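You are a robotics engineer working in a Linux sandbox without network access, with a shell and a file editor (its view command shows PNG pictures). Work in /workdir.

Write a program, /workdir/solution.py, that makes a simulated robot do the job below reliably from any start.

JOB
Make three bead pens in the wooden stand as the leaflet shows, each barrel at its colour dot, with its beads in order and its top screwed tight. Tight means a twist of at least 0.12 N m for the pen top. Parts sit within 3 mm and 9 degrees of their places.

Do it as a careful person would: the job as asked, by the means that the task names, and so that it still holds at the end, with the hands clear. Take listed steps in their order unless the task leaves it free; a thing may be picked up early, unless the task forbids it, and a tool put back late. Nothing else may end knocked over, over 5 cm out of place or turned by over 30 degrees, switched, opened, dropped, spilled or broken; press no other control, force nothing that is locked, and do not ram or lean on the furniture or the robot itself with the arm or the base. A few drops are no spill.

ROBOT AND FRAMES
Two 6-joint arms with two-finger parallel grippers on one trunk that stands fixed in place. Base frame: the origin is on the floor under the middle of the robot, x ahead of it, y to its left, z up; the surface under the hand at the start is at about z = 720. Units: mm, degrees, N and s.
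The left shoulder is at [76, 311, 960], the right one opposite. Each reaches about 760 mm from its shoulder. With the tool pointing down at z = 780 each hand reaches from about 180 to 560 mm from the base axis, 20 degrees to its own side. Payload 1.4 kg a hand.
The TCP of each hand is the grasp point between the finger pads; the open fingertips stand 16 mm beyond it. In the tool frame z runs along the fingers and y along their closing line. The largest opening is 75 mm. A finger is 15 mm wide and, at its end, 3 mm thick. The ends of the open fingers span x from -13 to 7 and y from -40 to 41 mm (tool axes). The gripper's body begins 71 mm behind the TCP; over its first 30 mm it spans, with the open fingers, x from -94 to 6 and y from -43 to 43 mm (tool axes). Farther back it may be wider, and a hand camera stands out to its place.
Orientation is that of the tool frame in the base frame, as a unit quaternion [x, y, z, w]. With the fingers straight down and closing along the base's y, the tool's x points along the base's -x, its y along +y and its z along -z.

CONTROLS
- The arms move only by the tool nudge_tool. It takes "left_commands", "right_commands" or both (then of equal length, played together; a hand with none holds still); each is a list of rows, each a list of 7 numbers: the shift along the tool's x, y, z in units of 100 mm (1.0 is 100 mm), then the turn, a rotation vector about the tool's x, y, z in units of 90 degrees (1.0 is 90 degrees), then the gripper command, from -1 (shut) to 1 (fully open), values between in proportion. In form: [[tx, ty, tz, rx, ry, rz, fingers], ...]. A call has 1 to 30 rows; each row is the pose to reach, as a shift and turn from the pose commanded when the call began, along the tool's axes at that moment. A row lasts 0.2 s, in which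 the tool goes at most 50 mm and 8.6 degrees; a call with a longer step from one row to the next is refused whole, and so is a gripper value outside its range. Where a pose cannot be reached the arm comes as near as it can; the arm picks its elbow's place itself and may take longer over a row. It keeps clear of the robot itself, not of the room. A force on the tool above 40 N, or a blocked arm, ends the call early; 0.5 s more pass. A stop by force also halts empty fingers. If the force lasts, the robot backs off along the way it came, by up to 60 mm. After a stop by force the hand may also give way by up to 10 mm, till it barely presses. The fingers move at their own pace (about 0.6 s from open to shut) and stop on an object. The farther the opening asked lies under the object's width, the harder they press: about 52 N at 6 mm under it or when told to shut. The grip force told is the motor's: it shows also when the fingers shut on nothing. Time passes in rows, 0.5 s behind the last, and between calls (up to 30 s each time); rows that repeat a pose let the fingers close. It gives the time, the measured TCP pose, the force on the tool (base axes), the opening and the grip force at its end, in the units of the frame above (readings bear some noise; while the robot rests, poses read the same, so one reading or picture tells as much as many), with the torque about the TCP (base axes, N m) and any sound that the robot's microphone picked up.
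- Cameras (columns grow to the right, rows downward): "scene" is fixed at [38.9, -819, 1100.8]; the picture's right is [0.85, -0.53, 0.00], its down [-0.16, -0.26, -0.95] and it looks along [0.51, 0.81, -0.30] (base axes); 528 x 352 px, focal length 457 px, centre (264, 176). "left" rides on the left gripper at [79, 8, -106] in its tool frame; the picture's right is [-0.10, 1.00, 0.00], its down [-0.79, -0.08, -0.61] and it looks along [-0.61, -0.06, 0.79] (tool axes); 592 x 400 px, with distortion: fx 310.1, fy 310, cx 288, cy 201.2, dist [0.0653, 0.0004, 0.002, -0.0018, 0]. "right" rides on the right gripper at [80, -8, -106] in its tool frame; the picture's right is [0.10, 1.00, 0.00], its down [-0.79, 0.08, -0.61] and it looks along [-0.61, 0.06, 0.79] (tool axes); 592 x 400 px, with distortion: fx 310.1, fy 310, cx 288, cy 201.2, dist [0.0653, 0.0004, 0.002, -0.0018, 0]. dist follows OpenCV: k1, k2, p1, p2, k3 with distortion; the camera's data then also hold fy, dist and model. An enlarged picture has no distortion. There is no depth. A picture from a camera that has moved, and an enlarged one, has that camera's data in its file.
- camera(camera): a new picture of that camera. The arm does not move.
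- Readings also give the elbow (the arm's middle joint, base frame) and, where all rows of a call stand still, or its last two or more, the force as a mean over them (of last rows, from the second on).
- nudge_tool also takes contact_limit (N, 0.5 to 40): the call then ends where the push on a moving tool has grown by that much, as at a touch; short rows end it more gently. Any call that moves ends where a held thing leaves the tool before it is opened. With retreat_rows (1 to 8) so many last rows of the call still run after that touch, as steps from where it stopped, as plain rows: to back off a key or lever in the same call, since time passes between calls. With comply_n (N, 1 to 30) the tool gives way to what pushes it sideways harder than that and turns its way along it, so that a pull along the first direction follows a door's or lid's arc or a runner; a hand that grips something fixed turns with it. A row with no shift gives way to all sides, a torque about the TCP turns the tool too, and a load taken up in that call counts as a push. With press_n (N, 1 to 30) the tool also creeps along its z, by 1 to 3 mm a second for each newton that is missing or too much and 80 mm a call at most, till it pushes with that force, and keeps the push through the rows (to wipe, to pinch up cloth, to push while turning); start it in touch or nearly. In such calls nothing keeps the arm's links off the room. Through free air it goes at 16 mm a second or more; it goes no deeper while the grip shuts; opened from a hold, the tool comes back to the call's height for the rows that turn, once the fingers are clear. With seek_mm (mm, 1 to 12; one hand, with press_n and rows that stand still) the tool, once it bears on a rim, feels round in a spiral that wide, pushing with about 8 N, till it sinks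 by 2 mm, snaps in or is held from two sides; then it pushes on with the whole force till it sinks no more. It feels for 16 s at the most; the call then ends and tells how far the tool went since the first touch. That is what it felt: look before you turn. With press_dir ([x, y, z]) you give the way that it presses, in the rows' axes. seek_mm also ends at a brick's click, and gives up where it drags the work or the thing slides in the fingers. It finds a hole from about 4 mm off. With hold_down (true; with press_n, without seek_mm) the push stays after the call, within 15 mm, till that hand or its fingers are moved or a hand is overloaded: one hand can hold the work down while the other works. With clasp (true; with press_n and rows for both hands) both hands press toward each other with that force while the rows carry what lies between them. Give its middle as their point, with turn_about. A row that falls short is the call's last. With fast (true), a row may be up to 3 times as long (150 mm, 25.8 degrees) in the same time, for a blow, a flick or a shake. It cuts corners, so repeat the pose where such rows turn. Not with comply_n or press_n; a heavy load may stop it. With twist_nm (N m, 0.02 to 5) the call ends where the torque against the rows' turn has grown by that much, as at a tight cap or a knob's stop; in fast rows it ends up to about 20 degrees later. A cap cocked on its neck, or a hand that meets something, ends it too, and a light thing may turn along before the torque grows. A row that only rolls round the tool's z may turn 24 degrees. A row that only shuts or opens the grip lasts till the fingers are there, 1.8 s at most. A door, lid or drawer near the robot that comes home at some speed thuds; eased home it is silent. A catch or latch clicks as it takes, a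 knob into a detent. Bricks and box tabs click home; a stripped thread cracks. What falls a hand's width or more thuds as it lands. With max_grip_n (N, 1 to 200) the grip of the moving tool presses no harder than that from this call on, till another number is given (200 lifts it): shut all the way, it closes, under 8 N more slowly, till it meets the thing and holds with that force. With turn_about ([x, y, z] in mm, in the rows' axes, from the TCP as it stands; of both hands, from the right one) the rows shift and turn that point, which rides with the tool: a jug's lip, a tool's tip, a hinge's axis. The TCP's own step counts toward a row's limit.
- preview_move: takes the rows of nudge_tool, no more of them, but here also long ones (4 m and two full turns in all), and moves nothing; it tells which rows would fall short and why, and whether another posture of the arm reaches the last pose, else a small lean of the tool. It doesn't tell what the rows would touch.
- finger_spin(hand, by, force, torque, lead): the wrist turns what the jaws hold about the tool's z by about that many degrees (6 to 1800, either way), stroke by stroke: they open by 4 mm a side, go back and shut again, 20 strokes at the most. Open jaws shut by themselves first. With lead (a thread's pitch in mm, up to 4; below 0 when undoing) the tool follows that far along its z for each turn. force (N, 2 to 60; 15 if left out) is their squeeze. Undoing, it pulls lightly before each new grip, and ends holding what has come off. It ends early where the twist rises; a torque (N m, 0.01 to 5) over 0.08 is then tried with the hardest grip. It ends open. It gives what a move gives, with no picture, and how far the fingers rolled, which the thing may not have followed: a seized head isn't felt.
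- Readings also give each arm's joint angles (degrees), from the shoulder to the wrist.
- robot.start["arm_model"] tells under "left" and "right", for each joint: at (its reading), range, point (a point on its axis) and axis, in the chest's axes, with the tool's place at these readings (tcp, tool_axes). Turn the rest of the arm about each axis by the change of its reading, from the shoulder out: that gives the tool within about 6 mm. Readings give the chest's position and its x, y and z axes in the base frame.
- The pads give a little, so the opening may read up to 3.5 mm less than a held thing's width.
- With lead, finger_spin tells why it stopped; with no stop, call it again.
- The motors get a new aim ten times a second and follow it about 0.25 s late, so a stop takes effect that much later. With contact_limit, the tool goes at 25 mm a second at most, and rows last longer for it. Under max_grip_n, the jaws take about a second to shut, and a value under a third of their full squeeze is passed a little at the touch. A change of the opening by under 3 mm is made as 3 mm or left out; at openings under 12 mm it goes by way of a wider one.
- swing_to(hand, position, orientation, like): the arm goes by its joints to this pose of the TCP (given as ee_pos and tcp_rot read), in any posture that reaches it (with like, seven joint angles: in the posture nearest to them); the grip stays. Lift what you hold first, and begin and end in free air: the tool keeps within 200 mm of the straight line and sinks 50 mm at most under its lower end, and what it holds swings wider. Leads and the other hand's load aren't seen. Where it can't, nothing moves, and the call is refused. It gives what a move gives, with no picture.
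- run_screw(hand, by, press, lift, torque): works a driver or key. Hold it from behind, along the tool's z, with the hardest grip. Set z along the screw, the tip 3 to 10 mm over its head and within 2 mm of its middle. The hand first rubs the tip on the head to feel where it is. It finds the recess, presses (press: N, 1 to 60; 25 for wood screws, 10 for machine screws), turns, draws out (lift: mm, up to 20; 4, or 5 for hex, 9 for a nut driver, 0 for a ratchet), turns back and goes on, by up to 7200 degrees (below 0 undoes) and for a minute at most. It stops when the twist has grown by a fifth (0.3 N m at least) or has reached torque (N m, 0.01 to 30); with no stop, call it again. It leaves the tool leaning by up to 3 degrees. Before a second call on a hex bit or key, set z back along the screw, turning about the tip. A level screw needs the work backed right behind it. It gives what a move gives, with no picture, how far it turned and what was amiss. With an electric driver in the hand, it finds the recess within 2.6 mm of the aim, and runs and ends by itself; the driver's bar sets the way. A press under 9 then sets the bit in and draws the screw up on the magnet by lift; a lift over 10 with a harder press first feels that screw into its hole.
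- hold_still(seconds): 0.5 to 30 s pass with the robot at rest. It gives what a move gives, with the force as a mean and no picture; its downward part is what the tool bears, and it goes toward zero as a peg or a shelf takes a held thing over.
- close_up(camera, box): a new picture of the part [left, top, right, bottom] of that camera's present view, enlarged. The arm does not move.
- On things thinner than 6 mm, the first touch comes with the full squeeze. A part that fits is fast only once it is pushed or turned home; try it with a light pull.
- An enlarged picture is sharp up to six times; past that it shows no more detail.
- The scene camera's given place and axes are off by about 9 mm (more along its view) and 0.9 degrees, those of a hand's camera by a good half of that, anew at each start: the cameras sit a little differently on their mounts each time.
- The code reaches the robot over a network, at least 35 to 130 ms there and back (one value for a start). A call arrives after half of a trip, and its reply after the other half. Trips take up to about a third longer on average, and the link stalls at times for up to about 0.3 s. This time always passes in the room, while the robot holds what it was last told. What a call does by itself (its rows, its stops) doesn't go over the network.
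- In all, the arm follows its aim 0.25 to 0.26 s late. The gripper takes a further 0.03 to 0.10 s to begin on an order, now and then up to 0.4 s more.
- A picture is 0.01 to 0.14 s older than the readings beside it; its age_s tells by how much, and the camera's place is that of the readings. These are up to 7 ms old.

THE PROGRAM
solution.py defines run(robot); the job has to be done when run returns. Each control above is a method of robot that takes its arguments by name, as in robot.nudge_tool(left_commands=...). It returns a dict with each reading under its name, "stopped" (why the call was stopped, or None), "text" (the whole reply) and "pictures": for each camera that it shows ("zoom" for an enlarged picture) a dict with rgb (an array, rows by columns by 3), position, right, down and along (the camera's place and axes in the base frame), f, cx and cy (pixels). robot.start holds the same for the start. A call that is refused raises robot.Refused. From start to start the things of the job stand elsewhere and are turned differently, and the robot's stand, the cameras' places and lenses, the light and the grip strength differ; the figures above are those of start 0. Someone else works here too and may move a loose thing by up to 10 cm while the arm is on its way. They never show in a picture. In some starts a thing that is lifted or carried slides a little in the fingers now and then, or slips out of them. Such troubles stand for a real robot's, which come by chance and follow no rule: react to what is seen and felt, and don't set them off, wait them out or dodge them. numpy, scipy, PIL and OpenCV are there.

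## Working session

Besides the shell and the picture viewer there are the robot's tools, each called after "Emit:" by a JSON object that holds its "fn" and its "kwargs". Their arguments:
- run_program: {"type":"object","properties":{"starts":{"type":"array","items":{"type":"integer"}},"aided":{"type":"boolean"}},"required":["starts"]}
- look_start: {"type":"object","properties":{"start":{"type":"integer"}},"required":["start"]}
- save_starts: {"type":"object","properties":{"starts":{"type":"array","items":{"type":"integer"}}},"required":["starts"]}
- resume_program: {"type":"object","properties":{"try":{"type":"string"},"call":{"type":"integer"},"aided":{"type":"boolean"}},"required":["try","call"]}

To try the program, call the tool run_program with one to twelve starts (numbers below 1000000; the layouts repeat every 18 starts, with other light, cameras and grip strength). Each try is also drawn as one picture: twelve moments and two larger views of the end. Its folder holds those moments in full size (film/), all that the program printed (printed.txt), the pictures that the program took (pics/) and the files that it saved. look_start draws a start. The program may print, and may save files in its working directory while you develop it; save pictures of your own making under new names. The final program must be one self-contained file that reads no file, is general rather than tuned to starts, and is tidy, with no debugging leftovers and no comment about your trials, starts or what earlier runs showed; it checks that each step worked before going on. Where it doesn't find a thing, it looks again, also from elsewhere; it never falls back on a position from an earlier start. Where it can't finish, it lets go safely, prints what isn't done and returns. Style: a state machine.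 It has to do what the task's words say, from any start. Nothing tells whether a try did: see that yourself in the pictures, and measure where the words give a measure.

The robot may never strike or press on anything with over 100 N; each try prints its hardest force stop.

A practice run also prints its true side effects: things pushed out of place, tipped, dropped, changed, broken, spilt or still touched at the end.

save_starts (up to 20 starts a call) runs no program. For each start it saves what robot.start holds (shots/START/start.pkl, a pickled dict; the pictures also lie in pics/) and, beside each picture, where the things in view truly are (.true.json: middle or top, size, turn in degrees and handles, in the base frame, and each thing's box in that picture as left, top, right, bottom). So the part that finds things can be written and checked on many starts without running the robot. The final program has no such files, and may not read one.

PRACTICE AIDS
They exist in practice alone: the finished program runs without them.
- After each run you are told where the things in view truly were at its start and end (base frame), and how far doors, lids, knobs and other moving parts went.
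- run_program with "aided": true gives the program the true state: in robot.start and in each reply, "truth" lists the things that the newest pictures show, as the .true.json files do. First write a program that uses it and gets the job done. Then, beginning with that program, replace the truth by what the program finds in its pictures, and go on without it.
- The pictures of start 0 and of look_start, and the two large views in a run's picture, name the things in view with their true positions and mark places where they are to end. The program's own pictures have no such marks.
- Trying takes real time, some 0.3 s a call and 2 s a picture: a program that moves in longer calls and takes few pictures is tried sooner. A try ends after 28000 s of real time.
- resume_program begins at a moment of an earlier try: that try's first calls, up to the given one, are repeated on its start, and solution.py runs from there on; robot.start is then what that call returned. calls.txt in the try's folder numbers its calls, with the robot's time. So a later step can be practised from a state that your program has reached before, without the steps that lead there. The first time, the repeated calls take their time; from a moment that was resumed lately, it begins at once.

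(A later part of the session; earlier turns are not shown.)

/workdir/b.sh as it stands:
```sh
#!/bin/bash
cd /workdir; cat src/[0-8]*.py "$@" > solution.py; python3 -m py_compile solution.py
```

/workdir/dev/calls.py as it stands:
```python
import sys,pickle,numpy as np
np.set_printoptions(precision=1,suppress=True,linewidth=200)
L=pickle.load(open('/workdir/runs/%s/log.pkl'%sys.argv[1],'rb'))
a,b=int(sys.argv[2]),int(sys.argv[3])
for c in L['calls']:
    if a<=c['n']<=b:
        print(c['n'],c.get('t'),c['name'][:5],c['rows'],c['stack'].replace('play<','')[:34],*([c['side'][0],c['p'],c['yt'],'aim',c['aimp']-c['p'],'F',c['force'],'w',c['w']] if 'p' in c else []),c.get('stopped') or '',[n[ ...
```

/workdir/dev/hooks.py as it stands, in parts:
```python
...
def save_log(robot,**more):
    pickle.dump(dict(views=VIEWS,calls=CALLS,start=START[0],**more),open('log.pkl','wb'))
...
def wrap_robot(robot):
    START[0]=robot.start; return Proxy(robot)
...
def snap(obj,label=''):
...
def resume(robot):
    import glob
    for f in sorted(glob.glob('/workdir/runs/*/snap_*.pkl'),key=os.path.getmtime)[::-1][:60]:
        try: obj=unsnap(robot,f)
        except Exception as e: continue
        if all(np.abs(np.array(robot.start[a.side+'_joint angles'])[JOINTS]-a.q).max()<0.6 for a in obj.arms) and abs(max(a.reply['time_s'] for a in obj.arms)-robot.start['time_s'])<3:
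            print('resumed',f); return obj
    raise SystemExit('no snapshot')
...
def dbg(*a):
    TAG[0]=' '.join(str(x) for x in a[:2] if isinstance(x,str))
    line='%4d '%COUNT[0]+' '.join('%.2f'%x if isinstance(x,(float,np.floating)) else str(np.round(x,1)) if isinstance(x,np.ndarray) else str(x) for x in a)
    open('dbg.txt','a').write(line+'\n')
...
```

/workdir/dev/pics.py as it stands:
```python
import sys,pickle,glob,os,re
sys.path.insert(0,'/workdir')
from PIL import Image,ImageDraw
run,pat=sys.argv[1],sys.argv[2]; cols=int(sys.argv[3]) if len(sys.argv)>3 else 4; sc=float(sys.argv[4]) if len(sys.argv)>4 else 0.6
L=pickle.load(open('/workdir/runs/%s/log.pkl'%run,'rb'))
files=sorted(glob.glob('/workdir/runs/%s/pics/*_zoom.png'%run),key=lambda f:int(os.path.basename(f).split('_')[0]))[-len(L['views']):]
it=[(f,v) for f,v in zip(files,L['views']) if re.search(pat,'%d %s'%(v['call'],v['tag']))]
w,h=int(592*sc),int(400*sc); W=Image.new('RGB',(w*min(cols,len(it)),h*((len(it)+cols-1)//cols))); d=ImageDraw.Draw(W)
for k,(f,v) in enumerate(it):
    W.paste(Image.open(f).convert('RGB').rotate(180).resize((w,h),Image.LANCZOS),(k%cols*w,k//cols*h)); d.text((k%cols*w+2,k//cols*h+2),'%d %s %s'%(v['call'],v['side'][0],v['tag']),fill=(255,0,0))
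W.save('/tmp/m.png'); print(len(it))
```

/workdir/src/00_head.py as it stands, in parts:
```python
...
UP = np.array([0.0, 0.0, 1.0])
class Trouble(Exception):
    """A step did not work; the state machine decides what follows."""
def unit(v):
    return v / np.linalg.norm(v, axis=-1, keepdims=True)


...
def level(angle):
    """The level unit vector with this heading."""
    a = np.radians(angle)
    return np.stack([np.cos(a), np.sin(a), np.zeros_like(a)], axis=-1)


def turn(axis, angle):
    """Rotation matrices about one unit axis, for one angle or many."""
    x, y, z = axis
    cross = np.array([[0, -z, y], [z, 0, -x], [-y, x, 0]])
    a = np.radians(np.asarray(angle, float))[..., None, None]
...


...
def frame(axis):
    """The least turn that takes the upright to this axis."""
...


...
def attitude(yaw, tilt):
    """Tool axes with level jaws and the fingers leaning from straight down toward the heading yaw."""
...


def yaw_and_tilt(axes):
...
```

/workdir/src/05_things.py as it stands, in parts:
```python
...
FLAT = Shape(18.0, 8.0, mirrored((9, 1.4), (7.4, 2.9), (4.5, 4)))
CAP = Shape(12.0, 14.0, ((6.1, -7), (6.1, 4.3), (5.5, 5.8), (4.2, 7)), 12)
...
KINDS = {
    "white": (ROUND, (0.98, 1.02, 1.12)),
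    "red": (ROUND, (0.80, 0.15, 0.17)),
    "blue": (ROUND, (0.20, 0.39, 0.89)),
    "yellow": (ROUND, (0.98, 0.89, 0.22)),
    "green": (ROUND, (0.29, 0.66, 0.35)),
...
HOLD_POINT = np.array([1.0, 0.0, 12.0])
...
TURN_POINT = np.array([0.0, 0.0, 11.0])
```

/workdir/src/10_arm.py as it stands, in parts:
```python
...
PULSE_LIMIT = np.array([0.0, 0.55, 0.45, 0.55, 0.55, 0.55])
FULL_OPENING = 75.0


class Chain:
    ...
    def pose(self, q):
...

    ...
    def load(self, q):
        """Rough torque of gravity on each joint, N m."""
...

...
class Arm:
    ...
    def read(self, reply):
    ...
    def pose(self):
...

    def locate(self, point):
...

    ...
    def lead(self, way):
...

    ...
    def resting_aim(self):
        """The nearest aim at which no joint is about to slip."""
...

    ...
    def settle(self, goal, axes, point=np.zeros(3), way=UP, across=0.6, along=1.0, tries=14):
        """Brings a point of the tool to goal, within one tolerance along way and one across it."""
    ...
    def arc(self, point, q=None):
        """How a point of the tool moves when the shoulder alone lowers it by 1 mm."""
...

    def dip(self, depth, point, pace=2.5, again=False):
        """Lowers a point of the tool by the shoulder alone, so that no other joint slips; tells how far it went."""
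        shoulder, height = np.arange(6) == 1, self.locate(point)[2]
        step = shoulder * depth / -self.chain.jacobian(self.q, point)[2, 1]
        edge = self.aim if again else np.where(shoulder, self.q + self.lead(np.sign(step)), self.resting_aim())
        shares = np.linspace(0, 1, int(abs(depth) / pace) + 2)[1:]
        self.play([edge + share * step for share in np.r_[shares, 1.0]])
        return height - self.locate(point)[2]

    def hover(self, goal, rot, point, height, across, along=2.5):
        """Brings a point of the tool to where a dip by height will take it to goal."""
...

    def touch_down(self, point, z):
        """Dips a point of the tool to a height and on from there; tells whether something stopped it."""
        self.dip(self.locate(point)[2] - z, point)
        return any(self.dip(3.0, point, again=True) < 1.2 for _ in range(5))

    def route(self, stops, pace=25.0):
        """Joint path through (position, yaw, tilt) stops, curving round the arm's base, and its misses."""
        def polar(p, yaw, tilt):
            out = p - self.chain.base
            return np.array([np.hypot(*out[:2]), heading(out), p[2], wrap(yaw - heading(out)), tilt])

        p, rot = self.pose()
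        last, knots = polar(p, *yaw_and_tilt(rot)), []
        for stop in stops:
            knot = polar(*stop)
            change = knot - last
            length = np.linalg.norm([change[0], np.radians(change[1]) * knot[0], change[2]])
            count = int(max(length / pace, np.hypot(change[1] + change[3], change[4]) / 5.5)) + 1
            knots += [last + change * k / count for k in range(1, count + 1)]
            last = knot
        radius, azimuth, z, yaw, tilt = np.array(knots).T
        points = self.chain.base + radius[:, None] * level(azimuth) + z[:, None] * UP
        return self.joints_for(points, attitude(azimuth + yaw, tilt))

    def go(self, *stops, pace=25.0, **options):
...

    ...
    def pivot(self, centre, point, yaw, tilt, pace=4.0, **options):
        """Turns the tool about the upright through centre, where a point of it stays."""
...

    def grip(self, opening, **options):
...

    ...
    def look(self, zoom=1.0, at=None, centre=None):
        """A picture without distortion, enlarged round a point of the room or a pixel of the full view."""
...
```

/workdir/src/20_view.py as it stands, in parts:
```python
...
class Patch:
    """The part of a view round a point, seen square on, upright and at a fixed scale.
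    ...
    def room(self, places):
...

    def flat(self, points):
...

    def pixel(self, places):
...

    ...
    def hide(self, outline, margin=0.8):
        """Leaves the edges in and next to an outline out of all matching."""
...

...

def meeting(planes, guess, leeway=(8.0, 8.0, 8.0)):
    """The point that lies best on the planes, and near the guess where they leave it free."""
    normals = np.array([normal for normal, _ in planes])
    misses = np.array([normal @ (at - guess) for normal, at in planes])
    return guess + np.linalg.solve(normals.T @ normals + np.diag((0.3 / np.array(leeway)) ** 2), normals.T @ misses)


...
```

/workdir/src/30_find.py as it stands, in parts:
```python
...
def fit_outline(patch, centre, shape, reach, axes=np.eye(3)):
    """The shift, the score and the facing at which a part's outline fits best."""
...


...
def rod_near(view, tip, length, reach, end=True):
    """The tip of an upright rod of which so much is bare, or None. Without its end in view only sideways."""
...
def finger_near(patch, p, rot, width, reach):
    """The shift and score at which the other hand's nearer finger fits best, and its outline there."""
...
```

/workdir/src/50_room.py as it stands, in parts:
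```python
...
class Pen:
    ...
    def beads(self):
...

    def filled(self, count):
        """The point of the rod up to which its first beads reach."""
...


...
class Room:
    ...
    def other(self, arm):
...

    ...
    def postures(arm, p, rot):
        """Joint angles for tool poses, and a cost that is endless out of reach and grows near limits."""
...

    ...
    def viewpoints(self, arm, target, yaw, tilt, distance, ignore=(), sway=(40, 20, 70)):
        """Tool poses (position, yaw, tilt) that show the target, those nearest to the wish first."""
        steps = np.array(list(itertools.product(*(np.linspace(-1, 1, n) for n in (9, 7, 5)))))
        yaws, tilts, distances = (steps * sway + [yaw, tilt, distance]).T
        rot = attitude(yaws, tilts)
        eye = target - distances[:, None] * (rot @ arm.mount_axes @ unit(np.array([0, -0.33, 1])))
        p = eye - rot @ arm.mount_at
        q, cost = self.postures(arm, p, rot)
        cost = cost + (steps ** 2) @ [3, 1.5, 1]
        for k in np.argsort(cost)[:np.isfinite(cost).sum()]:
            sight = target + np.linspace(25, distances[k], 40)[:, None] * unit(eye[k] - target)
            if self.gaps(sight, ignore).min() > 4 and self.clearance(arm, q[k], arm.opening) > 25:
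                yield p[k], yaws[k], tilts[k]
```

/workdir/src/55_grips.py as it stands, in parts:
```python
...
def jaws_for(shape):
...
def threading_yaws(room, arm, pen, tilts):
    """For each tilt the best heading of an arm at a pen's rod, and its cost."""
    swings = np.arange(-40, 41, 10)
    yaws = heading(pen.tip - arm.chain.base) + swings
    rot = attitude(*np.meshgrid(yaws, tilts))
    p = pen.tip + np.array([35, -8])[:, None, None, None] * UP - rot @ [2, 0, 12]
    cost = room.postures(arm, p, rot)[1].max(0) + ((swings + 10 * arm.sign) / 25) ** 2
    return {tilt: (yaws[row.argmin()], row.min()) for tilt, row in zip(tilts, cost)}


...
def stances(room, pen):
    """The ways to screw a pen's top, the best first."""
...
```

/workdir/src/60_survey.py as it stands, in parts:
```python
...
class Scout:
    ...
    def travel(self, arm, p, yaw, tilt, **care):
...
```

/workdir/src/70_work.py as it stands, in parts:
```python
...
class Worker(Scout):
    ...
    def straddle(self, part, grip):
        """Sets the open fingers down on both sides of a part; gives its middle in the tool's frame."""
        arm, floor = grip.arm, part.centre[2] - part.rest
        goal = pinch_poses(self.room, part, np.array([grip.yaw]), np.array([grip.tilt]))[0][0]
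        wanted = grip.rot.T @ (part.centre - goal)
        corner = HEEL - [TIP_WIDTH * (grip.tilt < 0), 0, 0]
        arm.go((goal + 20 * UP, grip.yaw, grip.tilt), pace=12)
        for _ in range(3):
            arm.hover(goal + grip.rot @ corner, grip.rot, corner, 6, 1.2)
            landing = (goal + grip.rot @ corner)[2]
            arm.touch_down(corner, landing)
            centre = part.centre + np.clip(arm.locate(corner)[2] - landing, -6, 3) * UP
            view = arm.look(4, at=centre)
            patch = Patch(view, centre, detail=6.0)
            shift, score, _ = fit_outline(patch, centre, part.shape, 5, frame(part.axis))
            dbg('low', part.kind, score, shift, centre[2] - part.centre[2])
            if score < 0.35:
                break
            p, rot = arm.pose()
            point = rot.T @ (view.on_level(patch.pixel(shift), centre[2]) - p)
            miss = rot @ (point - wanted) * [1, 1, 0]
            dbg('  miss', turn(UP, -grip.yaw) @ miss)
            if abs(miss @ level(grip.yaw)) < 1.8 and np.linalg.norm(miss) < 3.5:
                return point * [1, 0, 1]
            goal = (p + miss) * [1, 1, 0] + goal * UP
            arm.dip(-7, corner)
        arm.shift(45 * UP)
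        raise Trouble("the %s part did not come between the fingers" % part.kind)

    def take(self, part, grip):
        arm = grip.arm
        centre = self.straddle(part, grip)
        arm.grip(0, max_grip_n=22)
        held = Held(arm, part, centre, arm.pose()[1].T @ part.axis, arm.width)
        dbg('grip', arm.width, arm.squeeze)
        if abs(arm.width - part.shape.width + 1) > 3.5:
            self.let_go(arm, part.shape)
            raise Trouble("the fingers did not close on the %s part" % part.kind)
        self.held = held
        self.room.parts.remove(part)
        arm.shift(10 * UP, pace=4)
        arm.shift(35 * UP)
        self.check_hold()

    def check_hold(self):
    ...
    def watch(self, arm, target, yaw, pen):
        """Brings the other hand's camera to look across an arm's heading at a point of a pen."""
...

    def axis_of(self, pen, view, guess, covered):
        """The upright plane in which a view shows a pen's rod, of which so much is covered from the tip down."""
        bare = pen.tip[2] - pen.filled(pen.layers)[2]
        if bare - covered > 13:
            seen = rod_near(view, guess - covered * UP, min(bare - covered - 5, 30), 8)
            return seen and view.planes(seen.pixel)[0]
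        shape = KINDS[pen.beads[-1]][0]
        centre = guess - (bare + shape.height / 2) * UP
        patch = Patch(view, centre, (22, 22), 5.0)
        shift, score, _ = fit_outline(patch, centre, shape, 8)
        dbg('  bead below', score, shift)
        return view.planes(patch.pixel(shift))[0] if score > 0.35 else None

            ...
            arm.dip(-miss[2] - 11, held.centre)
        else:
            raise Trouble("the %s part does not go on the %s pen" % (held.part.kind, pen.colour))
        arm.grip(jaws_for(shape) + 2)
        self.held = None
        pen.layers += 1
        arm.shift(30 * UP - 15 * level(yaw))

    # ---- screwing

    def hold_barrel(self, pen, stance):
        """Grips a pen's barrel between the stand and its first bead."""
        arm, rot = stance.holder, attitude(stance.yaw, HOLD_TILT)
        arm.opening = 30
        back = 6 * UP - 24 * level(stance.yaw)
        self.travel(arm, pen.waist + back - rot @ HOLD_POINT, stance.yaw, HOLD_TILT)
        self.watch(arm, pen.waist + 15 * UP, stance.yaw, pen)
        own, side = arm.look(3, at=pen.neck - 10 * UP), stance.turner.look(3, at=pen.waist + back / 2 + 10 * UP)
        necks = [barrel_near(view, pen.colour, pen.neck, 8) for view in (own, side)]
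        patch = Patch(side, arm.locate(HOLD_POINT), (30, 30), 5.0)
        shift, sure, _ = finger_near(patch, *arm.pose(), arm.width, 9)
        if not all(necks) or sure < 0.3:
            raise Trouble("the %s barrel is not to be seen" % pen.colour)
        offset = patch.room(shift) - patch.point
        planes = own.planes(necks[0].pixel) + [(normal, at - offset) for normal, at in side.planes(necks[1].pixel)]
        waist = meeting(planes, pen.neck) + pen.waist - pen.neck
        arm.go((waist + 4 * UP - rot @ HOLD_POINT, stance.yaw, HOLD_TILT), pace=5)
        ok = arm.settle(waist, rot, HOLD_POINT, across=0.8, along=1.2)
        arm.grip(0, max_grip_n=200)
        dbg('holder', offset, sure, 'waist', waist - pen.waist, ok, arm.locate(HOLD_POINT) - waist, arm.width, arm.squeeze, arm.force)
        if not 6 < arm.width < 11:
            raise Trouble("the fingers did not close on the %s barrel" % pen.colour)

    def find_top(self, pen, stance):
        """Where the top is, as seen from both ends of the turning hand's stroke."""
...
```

```bash
cd /workdir; python3 - <<'E'
p='src/10_arm.py'; s=open(p).read()
s=s.replace('''        edge = self.aim if again else np.where(shoulder, self.q + self.lead(np.sign(step)), self.resting_aim())
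''','''        edge = np.where(shoulder, self.q + self.lead(np.sign(step)), self.resting_aim())
        if self.q[2] < STRETCHED:
            edge[2] = self.q[2] - 0.25 * np.sign(depth)
        edge = self.aim if again else edge
''')
s=s.replace("FULL_OPENING = 75.0\n","FULL_OPENING = 75.0\nSTRETCHED = 68.0\n")
a=s.index('    def touch_down'); b=s.index('    def route(')
s=s[:a]+'''    def sink(self, depth, point, patience=3):
        """Dips by depth even if the shoulder starts late; tells whether nothing stopped it."""
        gone = self.dip(depth, point, pace=2.0)
        while gone < depth - 0.8 and patience:
            step = self.dip(3.0, point, again=True)
            gone, patience = gone + step, patience - (step < 1.2)
        return patience > 0

    def touch_down(self, point, z):
        """Sinks a point of the tool to a height, and on from there until something stops it."""
        if self.sink(self.locate(point)[2] - z, point, 2):
            any(self.dip(3.0, point, again=True) < 1.2 for _ in range(4))

'''+s[b:]
open(p,'w').write(s)

p='src/55_grips.py'; s=open(p).read()
s=s.replace('''    cost = room.postures(arm, p, rot)[1].max(0) + ((swings + 10 * arm.sign) / 25) ** 2
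''','''    q, cost = room.postures(arm, p, rot)
    cost = cost.max(0) + (np.maximum(STRETCHED - q[1, ..., 2], 0) / 12) ** 2 + ((swings + 10 * arm.sign) / 25) ** 2
''')
open(p,'w').write(s)

p='src/50_room.py'; s=open(p).read()
s=s.replace('''        cost = cost + (steps ** 2) @ [3, 1.5, 1]
''','''        cost = cost + (steps ** 2) @ [3, 1.5, 1]
        if any(isinstance(thing, Pen) for thing in ignore):
            cost[np.abs(unit((eye - target) * [1, 1, 0]) @ self.axes[:, 0]) < 0.24] += 4
''')
open(p,'w').write(s)

p='src/70_work.py'; s=open(p).read()
s=s.replace('''            arm.hover(goal + grip.rot @ corner, grip.rot, corner, 6, 1.2)
            landing = (goal + grip.rot @ corner)[2]
            arm.touch_down(corner, landing)
            centre = part.centre + np.clip(arm.locate(corner)[2] - landing, -6, 3) * UP
''','''            landing = goal + grip.rot @ corner
            arm.hover(landing - 2.5 * UP, grip.rot, corner, 8, 1.2)
            arm.touch_down(corner, landing[2])
            centre = part.centre + np.clip(arm.locate(corner)[2] - landing[2] - 0.5, -7, 3) * UP
''')
s=s.replace("arm, floor = grip.arm, part.centre[2] - part.rest","arm = grip.arm")
s=s.replace("abs(miss @ level(grip.yaw)) < 1.8","-2.5 < miss @ level(grip.yaw) < (1.5 if part.shape is FLAT else 2.5)")
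s=s.replace("goal = (p + miss) * [1, 1, 0] + goal * UP","goal = goal + miss")
a=s.index('    def axis_of'); b=s.index('    # ---- screwing')
s=s[:a]+'''    def rod_planes(self, pen, view, tip, bottom):
        """The planes in which a view shows a rod's tip, with the held part's bottom at a height above it."""
        ray = unit(tip - view.at)
        covered = max(7 * -ray[2] / np.hypot(*ray[:2]) + 1.5 - bottom, 0)
        bare = pen.tip[2] - pen.filled(pen.layers)[2]
        planes, reach = [], 8
        if bare - covered < 10:
            shape = KINDS[pen.beads[-1]][0]
            centre = tip - (bare + shape.height / 2) * UP
            patch = Patch(view, centre, (22, 22), 5.0)
            shift, score, _ = fit_outline(patch, centre, shape, 8)
            dbg('  bead below', score, shift)
            if score > 0.3:
                planes, reach, tip = view.planes(patch.pixel(shift))[:1], 2, tip + patch.room(shift) - centre
        if bare - covered > 3.5:
            seen = rod_near(view, tip - covered * UP, min(bare - covered - 1, 22), reach, end=not covered)
            if seen:
                planes = view.planes(seen.pixel)[:1 if covered else 2]
        if not planes:
            raise Trouble("the rod of the %s pen is not to be seen" % pen.colour)
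        return planes

    def finger_offset(self, arm, view, point):
        """By how much the other hand's camera sees an arm's fingers off their readings, and the patch round them."""
        patch = Patch(view, point, (30, 30), 6.0)
        shift, score, outline = finger_near(patch, *arm.pose(), arm.width, 10)
        if score < 0.3:
            raise Trouble("the %s fingers are not to be seen" % arm.side)
        patch.hide(outline)
        return patch.room(shift) - point, patch

    def measure(self, pen, tip):
        """Finds the held part in its hand; gives the rod's tip for the watching arm and for the holding one."""
        held, arm, shape = self.held, self.held.arm, self.held.part.shape
        p, rot = arm.pose()
        centre, axes = p + rot @ held.centre, frame(rot @ held.axis)
        own, side = arm.look(3.5, at=tip), self.room.other(arm).look(4.2, at=tip - 2 * UP)
        patch = Patch(own, centre, detail=6.0)
        shift, score, _ = fit_outline(patch, centre, shape, 5, axes)
        planes = own.planes(patch.pixel(shift)) if score > 0.35 else []
        centre = meeting(planes + [(rot[:, 1], centre)], centre, (1.5, 1.5, 2.5))
        offset, patch = self.finger_offset(arm, side, centre)
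        shift, share, _ = fit_outline(patch, centre + offset, shape, 3, axes)
        planes += moved(side.planes(patch.pixel(patch.flat(centre + offset) + shift)), -offset)
        both = meeting(planes, centre)
        agree = max(abs(normal @ (both - at)) for normal, at in planes)
        if share > 0.2 and agree < 0.6:
            centre = both
        old = held.centre
        held.centre = rot.T @ (centre - p)
        bottom = centre[2] + offset[2] - shape.height / 2 - tip[2]
        planes = self.rod_planes(pen, side, tip, bottom)
        planes += moved(self.rod_planes(pen, own, tip - offset, bottom)[:1], offset)
        tip = meeting(planes, tip)
        dbg('  measure own %.2f' % score, offset, 'arc %.2f' % share, shift, 'agree %.2f' % agree, 'hold', held.centre - old, 'tip', tip - pen.tip, 'rel', centre + offset - tip - shape.height / 2 * UP)
        return tip, tip - offset

    def line_up(self, pen, rot, tip, search):
        """Brings the held part's bore over a rod's tip; gives that tip as measure does."""
        held, arm = self.held, self.held.arm
        for attempt in range(4):
            tip, target = self.measure(pen, tip)
            goal = target + search + (held.part.shape.height / 2 - 0.5) * UP
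            out = arm.locate(held.centre) - goal
            miss = np.linalg.norm(out + out[2] * arm.arc(held.centre))
            if 1.5 < out[2] < 8 and miss < 0.5 + 0.25 * attempt:
                break
            ok = arm.hover(goal, rot, held.centre, 5, 0.45, 1.5)
            dbg('  hover', ok, 'was %.1f' % miss)
            self.check_hold()
        return tip, target

    def thread(self, pen):
        """Puts the held bead or top on a pen's rod."""
        held, arm, shape = self.held, self.held.arm, self.held.part.shape
        half, depth = shape.height / 2, 5.5 if shape is CAP else 8.0
        yaw, tilt = yaw_and_tilt(arm.pose()[1])
        tilt += np.degrees(np.arcsin(arm.pose()[1] @ held.axis @ level(yaw)))
        yaw = threading_yaws(self.room, arm, pen, [tilt])[tilt][0]
        rot, tip = attitude(yaw, tilt), pen.tip
        self.travel(arm, tip + (half + 28) * UP - rot @ held.centre, yaw, tilt, load=[np.r_[held.centre, 9]])
        self.check_hold()
        arm.go((tip + (half + 11) * UP - rot @ held.centre, yaw, tilt), pace=5)
        self.watch(arm, tip, yaw, pen)
        for search in ((0, 0), (0, 0), (1.3, 0), (-1.3, 0), (0, 1), (0, -1)):
            tip, target = self.line_up(pen, rot, tip, turn(UP, yaw) @ np.r_[search, 0])
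            ok = arm.sink(arm.locate(held.centre)[2] - half - target[2] + depth, held.centre)
            dbg(' sunk', ok, arm.force)
            self.check_hold()
            tip, target = self.measure(pen, tip)
            miss = target + half * UP - arm.locate(held.centre)
            if np.hypot(*miss[:2]) < 3 and miss[2] > 0.55 * depth:
                break
            arm.dip(-miss[2] - 11, held.centre)
        else:
            raise Trouble("the %s part does not go on the %s pen" % (held.part.kind, pen.colour))
        arm.grip(jaws_for(shape) + 2)
        self.held = None
        pen.layers += 1
        arm.shift(30 * UP - 15 * level(yaw))

'''+s[b:]
a=s.index("        patch = Patch(side, arm.locate(HOLD_POINT)"); b=s.index("        waist = meeting(planes")
s=s[:a]+'''        if not all(necks):
            raise Trouble("the %s barrel is not to be seen" % pen.colour)
        offset, _ = self.finger_offset(arm, side, arm.locate(HOLD_POINT))
        planes = own.planes(necks[0].pixel) + moved(side.planes(necks[1].pixel), -offset)
'''+s[b:]
s=s.replace("offset, sure, 'waist'","offset, 'waist'")
open(p,'w').write(s)
p='src/20_view.py'; s=open(p).read()
s=s.replace('''def meeting(''','''def moved(planes, shift):
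    return [(normal, at + shift) for normal, at in planes]


def meeting(''')
open(p,'w').write(s)
E
./b.sh dev/hooks.py dev/r1.py
```

```text
(no output)
```

Emit:
{"fn": "resume_program", "kwargs": {"try": "017_start0", "call": 99, "aided": true}}

```text
start 0: the program ran to its end; ended at 397 s after 162 calls; force stops 0; side effects: none; picture: runs/028_start0/film.png
truly, at the start (base frame, mm): pen barrel middle [595.0, -370.0, 796.0], turned -90.0 degrees; round bead middle [465.0, 195.0, 733.0], turned -90.0 degrees; faceted bead middle [428.0, -328.0, 733.0], turned 148.0 degrees; flat bead middle [405.0, 250.0, 730.0], turned -90.0 degrees; round bead middle [540.0, 159.0, 733.0], turned -65.0 degrees; pen barrel middle [595.0, -270.0, 796.0], turned -90.0 degrees; round bead middle [375.0, -276.0, 733.0], turned -122.0 degrees; flat bead middle [427.0, 107.0, 730.0], turned 34.0 degrees; round bead middle [575.0, 245.0, 733.0], turned -3.0 degrees; faceted bead middle [488.0, 84.0, 733.0], turned -115.0 degrees; pen barrel middle [595.0, -320.0, 796.0], turned -90.0 degrees; faceted bead middle [434.0, 198.0, 733.0], turned -176.0 degrees; round bead middle [525.0, 195.0, 733.0], turned -90.0 degrees; round bead middle [442.0, -445.0, 733.0], turned -83.0 degrees; flat bead middle [473.0, 233.0, 730.0], turned 78.0 degrees; pen top middle [435.0, 0.0, 733.0], turned 177.0 degrees
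truly, at the end (base frame, mm): pen barrel middle [515.0, 20.0, 802.0], turned -74.0 degrees; round bead middle [515.0, 19.0, 823.0], turned -116.0 degrees; faceted bead middle [515.0, 20.0, 837.0], turned -164.0 degrees; flat bead middle [405.0, 250.0, 730.0], turned -90.0 degrees; round bead middle [515.0, 20.0, 859.0], turned -107.0 degrees; pen barrel middle [515.0, -50.0, 802.0], turned -43.0 degrees; round bead middle [375.0, -276.0, 733.0], turned -122.0 degrees; flat bead middle [516.0, 20.0, 848.0], turned 21.0 degrees; round bead middle [575.0, 245.0, 733.0], turned -3.0 degrees; faceted bead middle [488.0, 84.0, 733.0], turned -115.0 degrees; pen barrel middle [517.0, -121.0, 802.0], turned -67.0 degrees; faceted bead middle [442.0, 275.0, 733.0], turned -178.0 degrees; round bead middle [525.0, 195.0, 733.0], turned -90.0 degrees; round bead middle [442.0, -445.0, 733.0], turned -83.0 degrees; flat bead middle [473.0, 233.0, 730.0], turned 78.0 degrees; pen top middle [515.0, 20.0, 874.0], turned 173.0 degrees
resumed /workdir/runs/017_start0/snap_100.pkl
snap 262 topped
```

```bash
cd /workdir; cat runs/028_start0/dbg.txt
```

```text
 100 grip white left -14.83 30 0.25
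 108 low white 0.73 [-0.1  1. ] -1.84
 108   miss [-0.2  0.1  0. ]
 109 grip 14.40 20.40
 116   measure own 0.69 [-1.7  0.5 -1.3] arc 0.35 [-0.1  0.1] agree 0.02 hold [0.5 0.1 0.4] tip [ 0.1 -2.3 -2. ] rel [ 1.6  4.9 14.4]
 118   hover True was 5.8
 120   measure own 0.74 [-1.3  0.4 -0.8] arc 0.33 [ 0. -0.] agree 0.01 hold [-0.1 -0.  -0. ] tip [-0.2 -2.5 -2.6] rel [ 1.5 -0.5  6.4]
 122  sunk True [-0.8  0.5  1.5]
 124   measure own 0.72 [-1.7  0.5 -0.9] arc 0.28 [-0.2 -0.3] agree 0.17 hold [ 0.1 -0.1  0. ] tip [-1.  -2.1 -2.6] rel [-0.1  0.2 -7.4]
 126 grip pink right 337.00 30 0.70
 139 low pink 0.65 [0.6 0.5] -1.69
 139   miss [ 0.1 -0.5  0. ]
 140 grip 15.60 20.00
 147   measure own 0.57 [-1.7 -1.4  1.7] arc 0.36 [-1.7 -1. ] agree 0.02 hold [-1.2  0.   1.6] tip [ 1.4 -0.4 -2. ] rel [-4.  -0.7  8.5]
 152   hover True was 5.1
 154   measure own 0.55 [-1.7 -1.2  0.9] arc 0.34 [-0.  -0.1] agree 0.00 hold [ 0.   0.2 -0. ] tip [ 1.1 -0.2 -2. ] rel [0.7 0.4 3.6]
 157  sunk True [-4.3 -3.4 -0.7]
 159   measure own 0.52 [-1.9 -1.1  0.3] arc 0.29 [0.1 0.1] agree 0.01 hold [ 0.  -0.  -0.2] tip [-0.  -1.3 -2. ] rel [ -0.    0.3 -10.6]
 161 grip gold left -28.19 30 2.54
 171 low gold 0.64 [0.5 0.9] -1.71
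 171   miss [ 0.8 -0.7  0. ]
 172 grip 16.00 19.80
 179   measure own 0.60 [-1.4  0.4 -1.1] arc 0.30 [-0.9 -0.3] agree 0.38 hold [0.7 0.3 0.2] tip [ 0.3 -2.2 -1.8] rel [-2.   5.4  9.8]
 181   hover True was 6.9
 183   measure own 0.62 [-0.9  0.4 -0.4] arc 0.31 [-0.1 -1.3] agree 0.53 hold [-0.2 -0.5  0.2] tip [ 0.3 -2.  -2.5] rel [ 1.1 -1.3  6.5]
 186   hover True was 0.9
 188   measure own 0.60 [-1.4  0.3 -1.5] arc 0.28 [-0.7 -0.7] agree 0.47 hold [ 0.   0.1 -0.1] tip [ 0.2 -1.9 -3. ] rel [ 0.6 -0.6  4.5]
 191  sunk True [-2.  1.  0.]
 193   bead below 0.32 [ 0.6 -0.9]
 193   measure own 0.58 [-2.   0.3 -1.8] arc 0.29 [-0.8 -0.5] agree 0.43 hold [ 0.2  0.3 -0.1] tip [-1.6 -1.3 -3. ] rel [ -0.3   0.4 -13.2]
 195 grip red left 3.43 30 0.41
 206 low red 0.80 [2.4 0.9] -2.68
 206   miss [ 0.4 -1.6  0. ]
 207 grip 14.10 19.90
 214   measure own 0.75 [-1.1  0.3 -0.8] arc 0.37 [-0.8 -0. ] agree 0.22 hold [ 0.8  0.  -0.2] tip [ 0.7 -2.  -1.8] rel [-4.4  4.5 12.2]
 219   hover True was 7.9
 221   measure own 0.74 [-1.2  0.3 -1.2] arc 0.36 [ 0.2 -0.4] agree 0.10 hold [-0.2 -0.1  0.2] tip [ 0.5 -2.4 -3.5] rel [0.9 0.  5.9]
 222  sunk True [-3.4  1.8  0.7]
 224   bead below 0.63 [-1.2  0.8]
 224   bead below 0.54 [-0.6 -0.2]
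 224   measure own 0.74 [-1.5  0.4 -1.1] arc 0.33 [-0.2 -0.3] agree 0.16 hold [-0.1  0.  -0.1] tip [-0.3 -0.6 -3.5] rel [-0.1 -0.5 -7. ]
 226 grip top left -38.65 30 0.25
 237 low top 0.62 [-0.1  0.8] -1.59
 237   miss [-0.1 -0.6  0. ]
 238 grip 11.40 20.90
 245   bead below 0.77 [ 0.8 -2.1]
 245   bead below 0.79 [ 1.4 -0.3]
 245   measure own 0.48 [-1.3  0.5 -0.4] arc 0.33 [ 0.4 -0.6] agree 0.17 hold [-0.7  0.2  0.5] tip [ 0.6 -2.  -1.7] rel [-2.7  1.5 12.2]
 251   hover True was 4.7
 253   bead below 0.76 [-1.3 -1.8]
 253   bead below 0.82 [ 0.9 -1.7]
 253   measure own 0.47 [-2.   0.6 -1.6] arc 0.34 [ 0.5 -0. ] agree 0.13 hold [-0.3 -0.3 -0. ] tip [-0.4 -2.3 -3.1] rel [ 1.  -0.6  5. ]
 256  sunk True [-3.2  1.7  1.2]
 258   bead below 0.74 [-0.9 -1.2]
 258   bead below 0.71 [ 0.4 -0.8]
 258   measure own 0.45 [-2.1  0.6 -1.3] arc 0.33 [ 0.4 -0.3] agree 0.02 hold [-0.2 -0.4  0.1] tip [-1.2 -2.  -3.1] rel [ 0.5 -0.6 -4.5]
```

```bash
cd /workdir; cp dev/r1.py dev/t_pen.py; python3 dev/calls.py 028_start0 259 262 | cut -c1-150; tail -3 runs/028_start0/calls.txt; cat > dev/r1.py <<'E'
def st(arm,pen,*tag):
    v=arm.look(4,at=pen.tip-20*UP); T=CALLS[-1]['truth'] or []
    c=[t for t in T if np.linalg.norm(np.array(t['centre'])[:2]-pen.tip[:2])<15 and ('top' in t['name'] or 'barrel' in t['name'])]
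    dbg('st',[(t['name'][4],t['centre'],t['tilt'],t['yaw']) for t in c],*tag)
def run(robot):
    robot=wrap_robot(robot); s=resume(robot)
    try:
        pen=s.room.pens[0]; a=stances(s.room,pen)[0]; dbg('stance',a.holder.side,a.yaw,a.tilt,a.first,a.last)
        s.hold_barrel(pen,a)
        c=s.find_top(pen,a); arm=a.turner; dbg('top',c-pen.tip)
        arm.grip(20); s.keep=(a,c); snap(s,'held')
        arm.hover(c,attitude(a.first,a.tilt),TURN_POINT,0,1.0,1.5)
        for k in range(16):
            arm.pivot(c,TURN_POINT,a.first,a.tilt,pace=6); ok=arm.settle(c,attitude(a.first,a.tilt),TURN_POINT,across=1.2,along=1.5); arm.grip(0,max_grip_n=25)
            T0=arm.torque[2],a.holder.reply[a.holder.side+'_ft_torque'][2]; w=arm.width
            arm.pivot(c,TURN_POINT,a.last,a.tilt); r=arm.reply
            st(arm,pen,k,ok,w,arm.locate(TURN_POINT)-c,'Tz',T0[0],arm.torque[2],'H',T0[1],r[a.holder.side+'_ft_torque'][2],'F',arm.force,arm.width,[l for l in r['text'].split('\n') if not l.startswith(('left_','right_','chest','time'))])
            arm.grip(20)
    finally:
        save_log(robot)
E
./b.sh dev/hooks.py dev/r1.py
```

```text
259 385.9 nudge 3 grip<thread<fetch<run l [504.6  22.9 883.4] [-42.   28.2] aim [-0.3  0.3 -1.6] F [ 1.6 -0.6  0.2] w 23.6  
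260 387.8 nudge 6 follow<go<shift<thread l [492.7  32.5 912.2] [-42.2  28. ] aim [-1.8  5.9 10.1] F [ 3.9 -3.5 -0.3] w 23.6  
261 391.8 nudge 17 follow<travel<park<run l [250.7 408.7 963.2] [19.6  5.8] aim [-2.8  0.7  0.3] F [1.4 1.4 1.3] w 23.6  
262 396.6 nudge 21 follow<travel<park<run r [ 255.8 -408.   960.9] [-19.9   5.2] aim [-7.  -1.4 -0.1] F [ 3.6 -0.4  1.3] w 28.1  
259 387.8 s nudge_tool
260 391.8 s nudge_tool
261 396.6 s nudge_tool
```

Emit:
{"fn": "resume_program", "kwargs": {"try": "028_start0", "call": 261, "aided": true}}

```text
start 0: the program ran to its end; ended at 699 s after 196 calls; force stops 0; side effects: bp pink is still touched; picture: runs/029_start0/film.png
truly, at the start (base frame, mm): pen barrel middle [595.0, -370.0, 796.0], turned -90.0 degrees; round bead middle [465.0, 195.0, 733.0], turned -90.0 degrees; faceted bead middle [428.0, -328.0, 733.0], turned 148.0 degrees; flat bead middle [405.0, 250.0, 730.0], turned -90.0 degrees; round bead middle [540.0, 159.0, 733.0], turned -65.0 degrees; pen barrel middle [595.0, -270.0, 796.0], turned -90.0 degrees; round bead middle [375.0, -276.0, 733.0], turned -122.0 degrees; flat bead middle [427.0, 107.0, 730.0], turned 34.0 degrees; round bead middle [575.0, 245.0, 733.0], turned -3.0 degrees; faceted bead middle [488.0, 84.0, 733.0], turned -115.0 degrees; pen barrel middle [595.0, -320.0, 796.0], turned -90.0 degrees; faceted bead middle [434.0, 198.0, 733.0], turned -176.0 degrees; round bead middle [525.0, 195.0, 733.0], turned -90.0 degrees; round bead middle [442.0, -445.0, 733.0], turned -83.0 degrees; flat bead middle [473.0, 233.0, 730.0], turned 78.0 degrees; pen top middle [435.0, 0.0, 733.0], turned 177.0 degrees
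truly, at the end (base frame, mm): pen barrel middle [515.0, 18.0, 802.0], turned -72.0 degrees; round bead middle [514.0, 18.0, 823.0], turned -114.0 degrees; faceted bead middle [514.0, 18.0, 837.0], turned -162.0 degrees; flat bead middle [405.0, 250.0, 730.0], turned -90.0 degrees; round bead middle [515.0, 17.0, 859.0], turned -133.0 degrees; pen barrel middle [515.0, -51.0, 802.0], turned -43.0 degrees; round bead middle [375.0, -276.0, 733.0], turned -122.0 degrees; flat bead middle [514.0, 17.0, 848.0], turned 28.0 degrees; round bead middle [575.0, 245.0, 733.0], turned -3.0 degrees; faceted bead middle [488.0, 84.0, 733.0], turned -115.0 degrees; pen barrel middle [516.0, -122.0, 802.0], turned -70.0 degrees; faceted bead middle [442.0, 275.0, 733.0], turned -178.0 degrees; round bead middle [525.0, 195.0, 733.0], turned -90.0 degrees; round bead middle [442.0, -445.0, 733.0], turned -83.0 degrees; flat bead middle [473.0, 233.0, 730.0], turned 78.0 degrees; pen top middle [514.0, 17.0, 874.0], turned 57.0 degrees
resumed /workdir/runs/028_start0/snap_262.pkl
snap 276 held
```

```bash
cd /workdir; cat runs/029_start0/dbg.txt
```

```text
 262 stance left -80.00 40.00 100.00 70.00
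 270 holder [-1.9  3.4  0.5] waist [ 2.9 -3.3 -3.9] True [-0.3  0.2 -0.2] 9.10 52.20 [-0.8 -0.7  0.2]
 273   top 0.64 [ 0.  -2.5]
 275   top 0.65 [ 1.2 -2.3]
 275 top [ 0.7  1.7 -0.6]
 291 st [('b', [515.0, 19.0, 802.0], 1, -73.0), ('t', [514.0, 19.0, 874.0], 0, 143.0)] 0 True 11.40 [0.8 0.1 0.4] Tz 0.00 0.07 H -0.02 -0.02 F [5.1 1.7 1.2] 11.40 ["right joints allow a turn about the tool's z of: [150.0, -80.0]"]
 301 st [('b', [515.0, 19.0, 802.0], 1, -73.0), ('t', [514.0, 19.0, 874.0], 1, 113.0)] 1 True 11.80 [1.7 0.8 6.4] Tz -0.02 0.07 H -0.02 -0.06 F [3.8 2.  2.1] 11.40 ["right joints allow a turn about the tool's z of: [150.0, -80.0]"]
 309 st [('b', [515.0, 19.0, 802.0], 1, -73.0), ('t', [514.0, 18.0, 874.0], 1, 84.0)] 2 True 11.40 [ 1.  -0.5  1.6] Tz -0.09 0.04 H -0.02 -0.06 F [4.3 1.9 1.6] 11.40 ["right joints allow a turn about the tool's z of: [150.0, -80.0]"]
 315 st [('b', [515.0, 19.0, 802.0], 1, -73.0), ('t', [514.0, 18.0, 874.0], 1, 53.0)] 3 True 11.40 [ 1.1 -0.4  1.1] Tz 0.01 0.08 H -0.02 -0.08 F [4.4 2.  1.6] 11.40 ["right joints allow a turn about the tool's z of: [150.0, -80.0]"]
 334 st [('b', [515.0, 19.0, 802.0], 1, -73.0), ('t', [514.0, 18.0, 874.0], 1, 24.0)] 4 False 11.40 [1.3 0.4 2. ] Tz -0.02 0.07 H -0.02 -0.03 F [4.2 2.8 1.4] 11.40 ["right joints allow a turn about the tool's z of: [150.0, -80.0]"]
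 347 st [('b', [515.0, 19.0, 802.0], 1, -73.0), ('t', [514.0, 18.0, 874.0], 1, -5.0)] 5 True 11.40 [ 1.2 -0.2  0.9] Tz -0.03 0.08 H -0.02 -0.07 F [5.  2.5 1.6] 11.40 ["right joints allow a turn about the tool's z of: [150.0, -90.0]"]
 365 st [('b', [515.0, 19.0, 802.0], 1, -73.0), ('t', [514.0, 18.0, 874.0], 1, -35.0)] 6 True 11.40 [ 1.4 -0.3 -0.9] Tz -0.01 0.04 H -0.02 0.01 F [5.2 2.9 1.6] 11.40 ["right joints allow a turn about the tool's z of: [150.0, -90.0]"]
 378 st [('b', [515.0, 19.0, 802.0], 1, -72.0), ('t', [514.0, 18.0, 874.0], 1, -65.0)] 7 True 11.80 [ 0.9 -0.5 -0.1] Tz -0.02 0.06 H -0.02 -0.01 F [4.9 3.1 0.7] 11.80 ["right joints allow a turn about the tool's z of: [150.0, -80.0]"]
 389 st [('b', [515.0, 19.0, 802.0], 1, -72.0), ('t', [514.0, 17.0, 874.0], 1, -95.0)] 8 True 11.40 [ 0.4 -1.1 -1.8] Tz -0.04 0.06 H -0.02 -0.04 F [5.6 3.3 0.7] 11.40 ["right joints allow a turn about the tool's z of: [150.0, -80.0]"]
 397 st [('b', [515.0, 18.0, 802.0], 1, -72.0), ('t', [514.0, 17.0, 874.0], 1, -125.0)] 9 True 11.40 [ 1.  -0.8 -1.5] Tz 0.03 0.11 H -0.02 -0.01 F [4.8 2.7 0.7] 11.40 ["right joints allow a turn about the tool's z of: [150.0, -80.0]"]
 403 st [('b', [515.0, 18.0, 802.0], 1, -72.0), ('t', [514.0, 17.0, 874.0], 1, -155.0)] 10 True 11.80 [ 1.  -0.2 -0.1] Tz -0.03 0.07 H -0.02 -0.03 F [5.7 3.  0.9] 11.80 ["right joints allow a turn about the tool's z of: [150.0, -80.0]"]
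 409 st [('b', [514.0, 18.0, 802.0], 1, -72.0), ('t', [514.0, 17.0, 874.0], 1, 176.0)] 11 True 11.40 [ 1.  -0.4  1. ] Tz -0.05 0.05 H -0.02 -0.04 F [5.2 2.6 2.3] 11.40 ["right joints allow a turn about the tool's z of: [150.0, -90.0]"]
 419 st [('b', [514.0, 18.0, 802.0], 1, -72.0), ('t', [514.0, 17.0, 874.0], 1, 146.0)] 12 True 11.40 [ 0.8 -1.  -1.9] Tz 0.00 0.07 H -0.02 -0.02 F [5.8 3.2 1.4] 11.40 ["right joints allow a turn about the tool's z of: [150.0, -90.0]"]
 425 st [('b', [515.0, 18.0, 802.0], 1, -72.0), ('t', [514.0, 17.0, 874.0], 1, 116.0)] 13 True 11.80 [ 1.3 -0.4  0.3] Tz -0.03 0.05 H -0.02 -0.02 F [5.4 3.2 1.6] 11.80 ["right joints allow a turn about the tool's z of: [150.0, -80.0]"]
 438 st [('b', [515.0, 18.0, 802.0], 1, -72.0), ('t', [514.0, 17.0, 874.0], 1, 86.0)] 14 True 11.40 [ 1.3 -0.3  1.5] Tz -0.05 0.08 H -0.02 -0.05 F [4.9 2.1 0.6] 11.40 ["right joints allow a turn about the tool's z of: [150.0, -80.0]"]
 457 st [('b', [515.0, 18.0, 802.0], 1, -72.0), ('t', [514.0, 17.0, 874.0], 1, 57.0)] 15 False 11.80 [ 1.2 -0.6 -3.4] Tz 0.00 0.08 H -0.02 0.00 F [ 5.8  3.  -1.1] 11.80 ["right joints allow a turn about the tool's z of: [150.0, -80.0]"]
```

```bash
cd /workdir; ls -la --time-style=full-iso runs/029_start0 | head -20; python3 dev/pics.py 029_start0 '^(26|27|291|334|389|425|457)' 3 0.8; grep -o '"name[^}]*top[^}]*}' runs/029_start0/pics/*.json 2>/dev/null | tail -2; python3 - <<'E'
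import pickle
L=pickle.load(open('runs/029_start0/log.pkl','rb'))
print([t for t in L['calls'][-2]['truth'] if 'top' in t['name'] or 'barrel' in t['name']])
E
```

```text
total 2448
drwxr-xr-x  4 agent agent    4096 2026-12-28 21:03:12.599304699 +0000 .
drwxr-xr-x 47 agent agent    4096 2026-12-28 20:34:34.847222580 +0000 ..
-rw-r--r--  1 agent agent   10105 1970-01-01 00:00:00.000000000 +0000 calls.txt
-rw-r--r--  1 agent agent    3978 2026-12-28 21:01:45.179300520 +0000 dbg.txt
drwxr-xr-x  2 agent agent    4096 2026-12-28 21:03:12.579304698 +0000 film
-rw-r--r--  1 agent agent 1749373 1970-01-01 00:00:00.000000000 +0000 film.png
-rw-r--r--  1 agent agent  585104 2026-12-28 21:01:50.867300792 +0000 log.pkl
drwxr-xr-x  2 agent agent    4096 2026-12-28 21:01:45.169923361 +0000 pics
-rw-r--r--  1 agent agent      60 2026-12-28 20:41:36.939242758 +0000 printed.txt
-rw-r--r--  1 agent agent   39929 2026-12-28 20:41:36.939242758 +0000 snap_276.pkl
-rw-r--r--  1 agent agent   86507 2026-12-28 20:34:34.855826907 +0000 solution.py
9
[{'name': 'pen barrel', 'centre': [515.0, 18.0, 802.0], 'size': [10.0, 10.0, 140.0], 'yaw': -72.0, 'tilt': 1, 'foot_top_z': [732.0, 872.0]}, {'name': 'pen barrel', 'centre': [515.0, -51.0, 802.0], 'size': [10.0, 10.0, 140.0], 'yaw': -43.0, 'tilt': 0, 'foot_top_z': [732.0, 872.0]}, {'name': 'pen barrel', 'centre': [516.0, -122.0, 802.0], 'size': [10.0, 10.0, 140.0], 'yaw': -70.0, 'tilt': 2, 'foot_top_z': [732.0, 872.0]}, {'name': 'pen top', 'centre': [514.0, 17.0, 874.0], 'size': [12.0, 12.0, 14.0], 'yaw': 57.0, 'tilt': 1, 'foot_top_z': [867.0, 881.0]}]
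```

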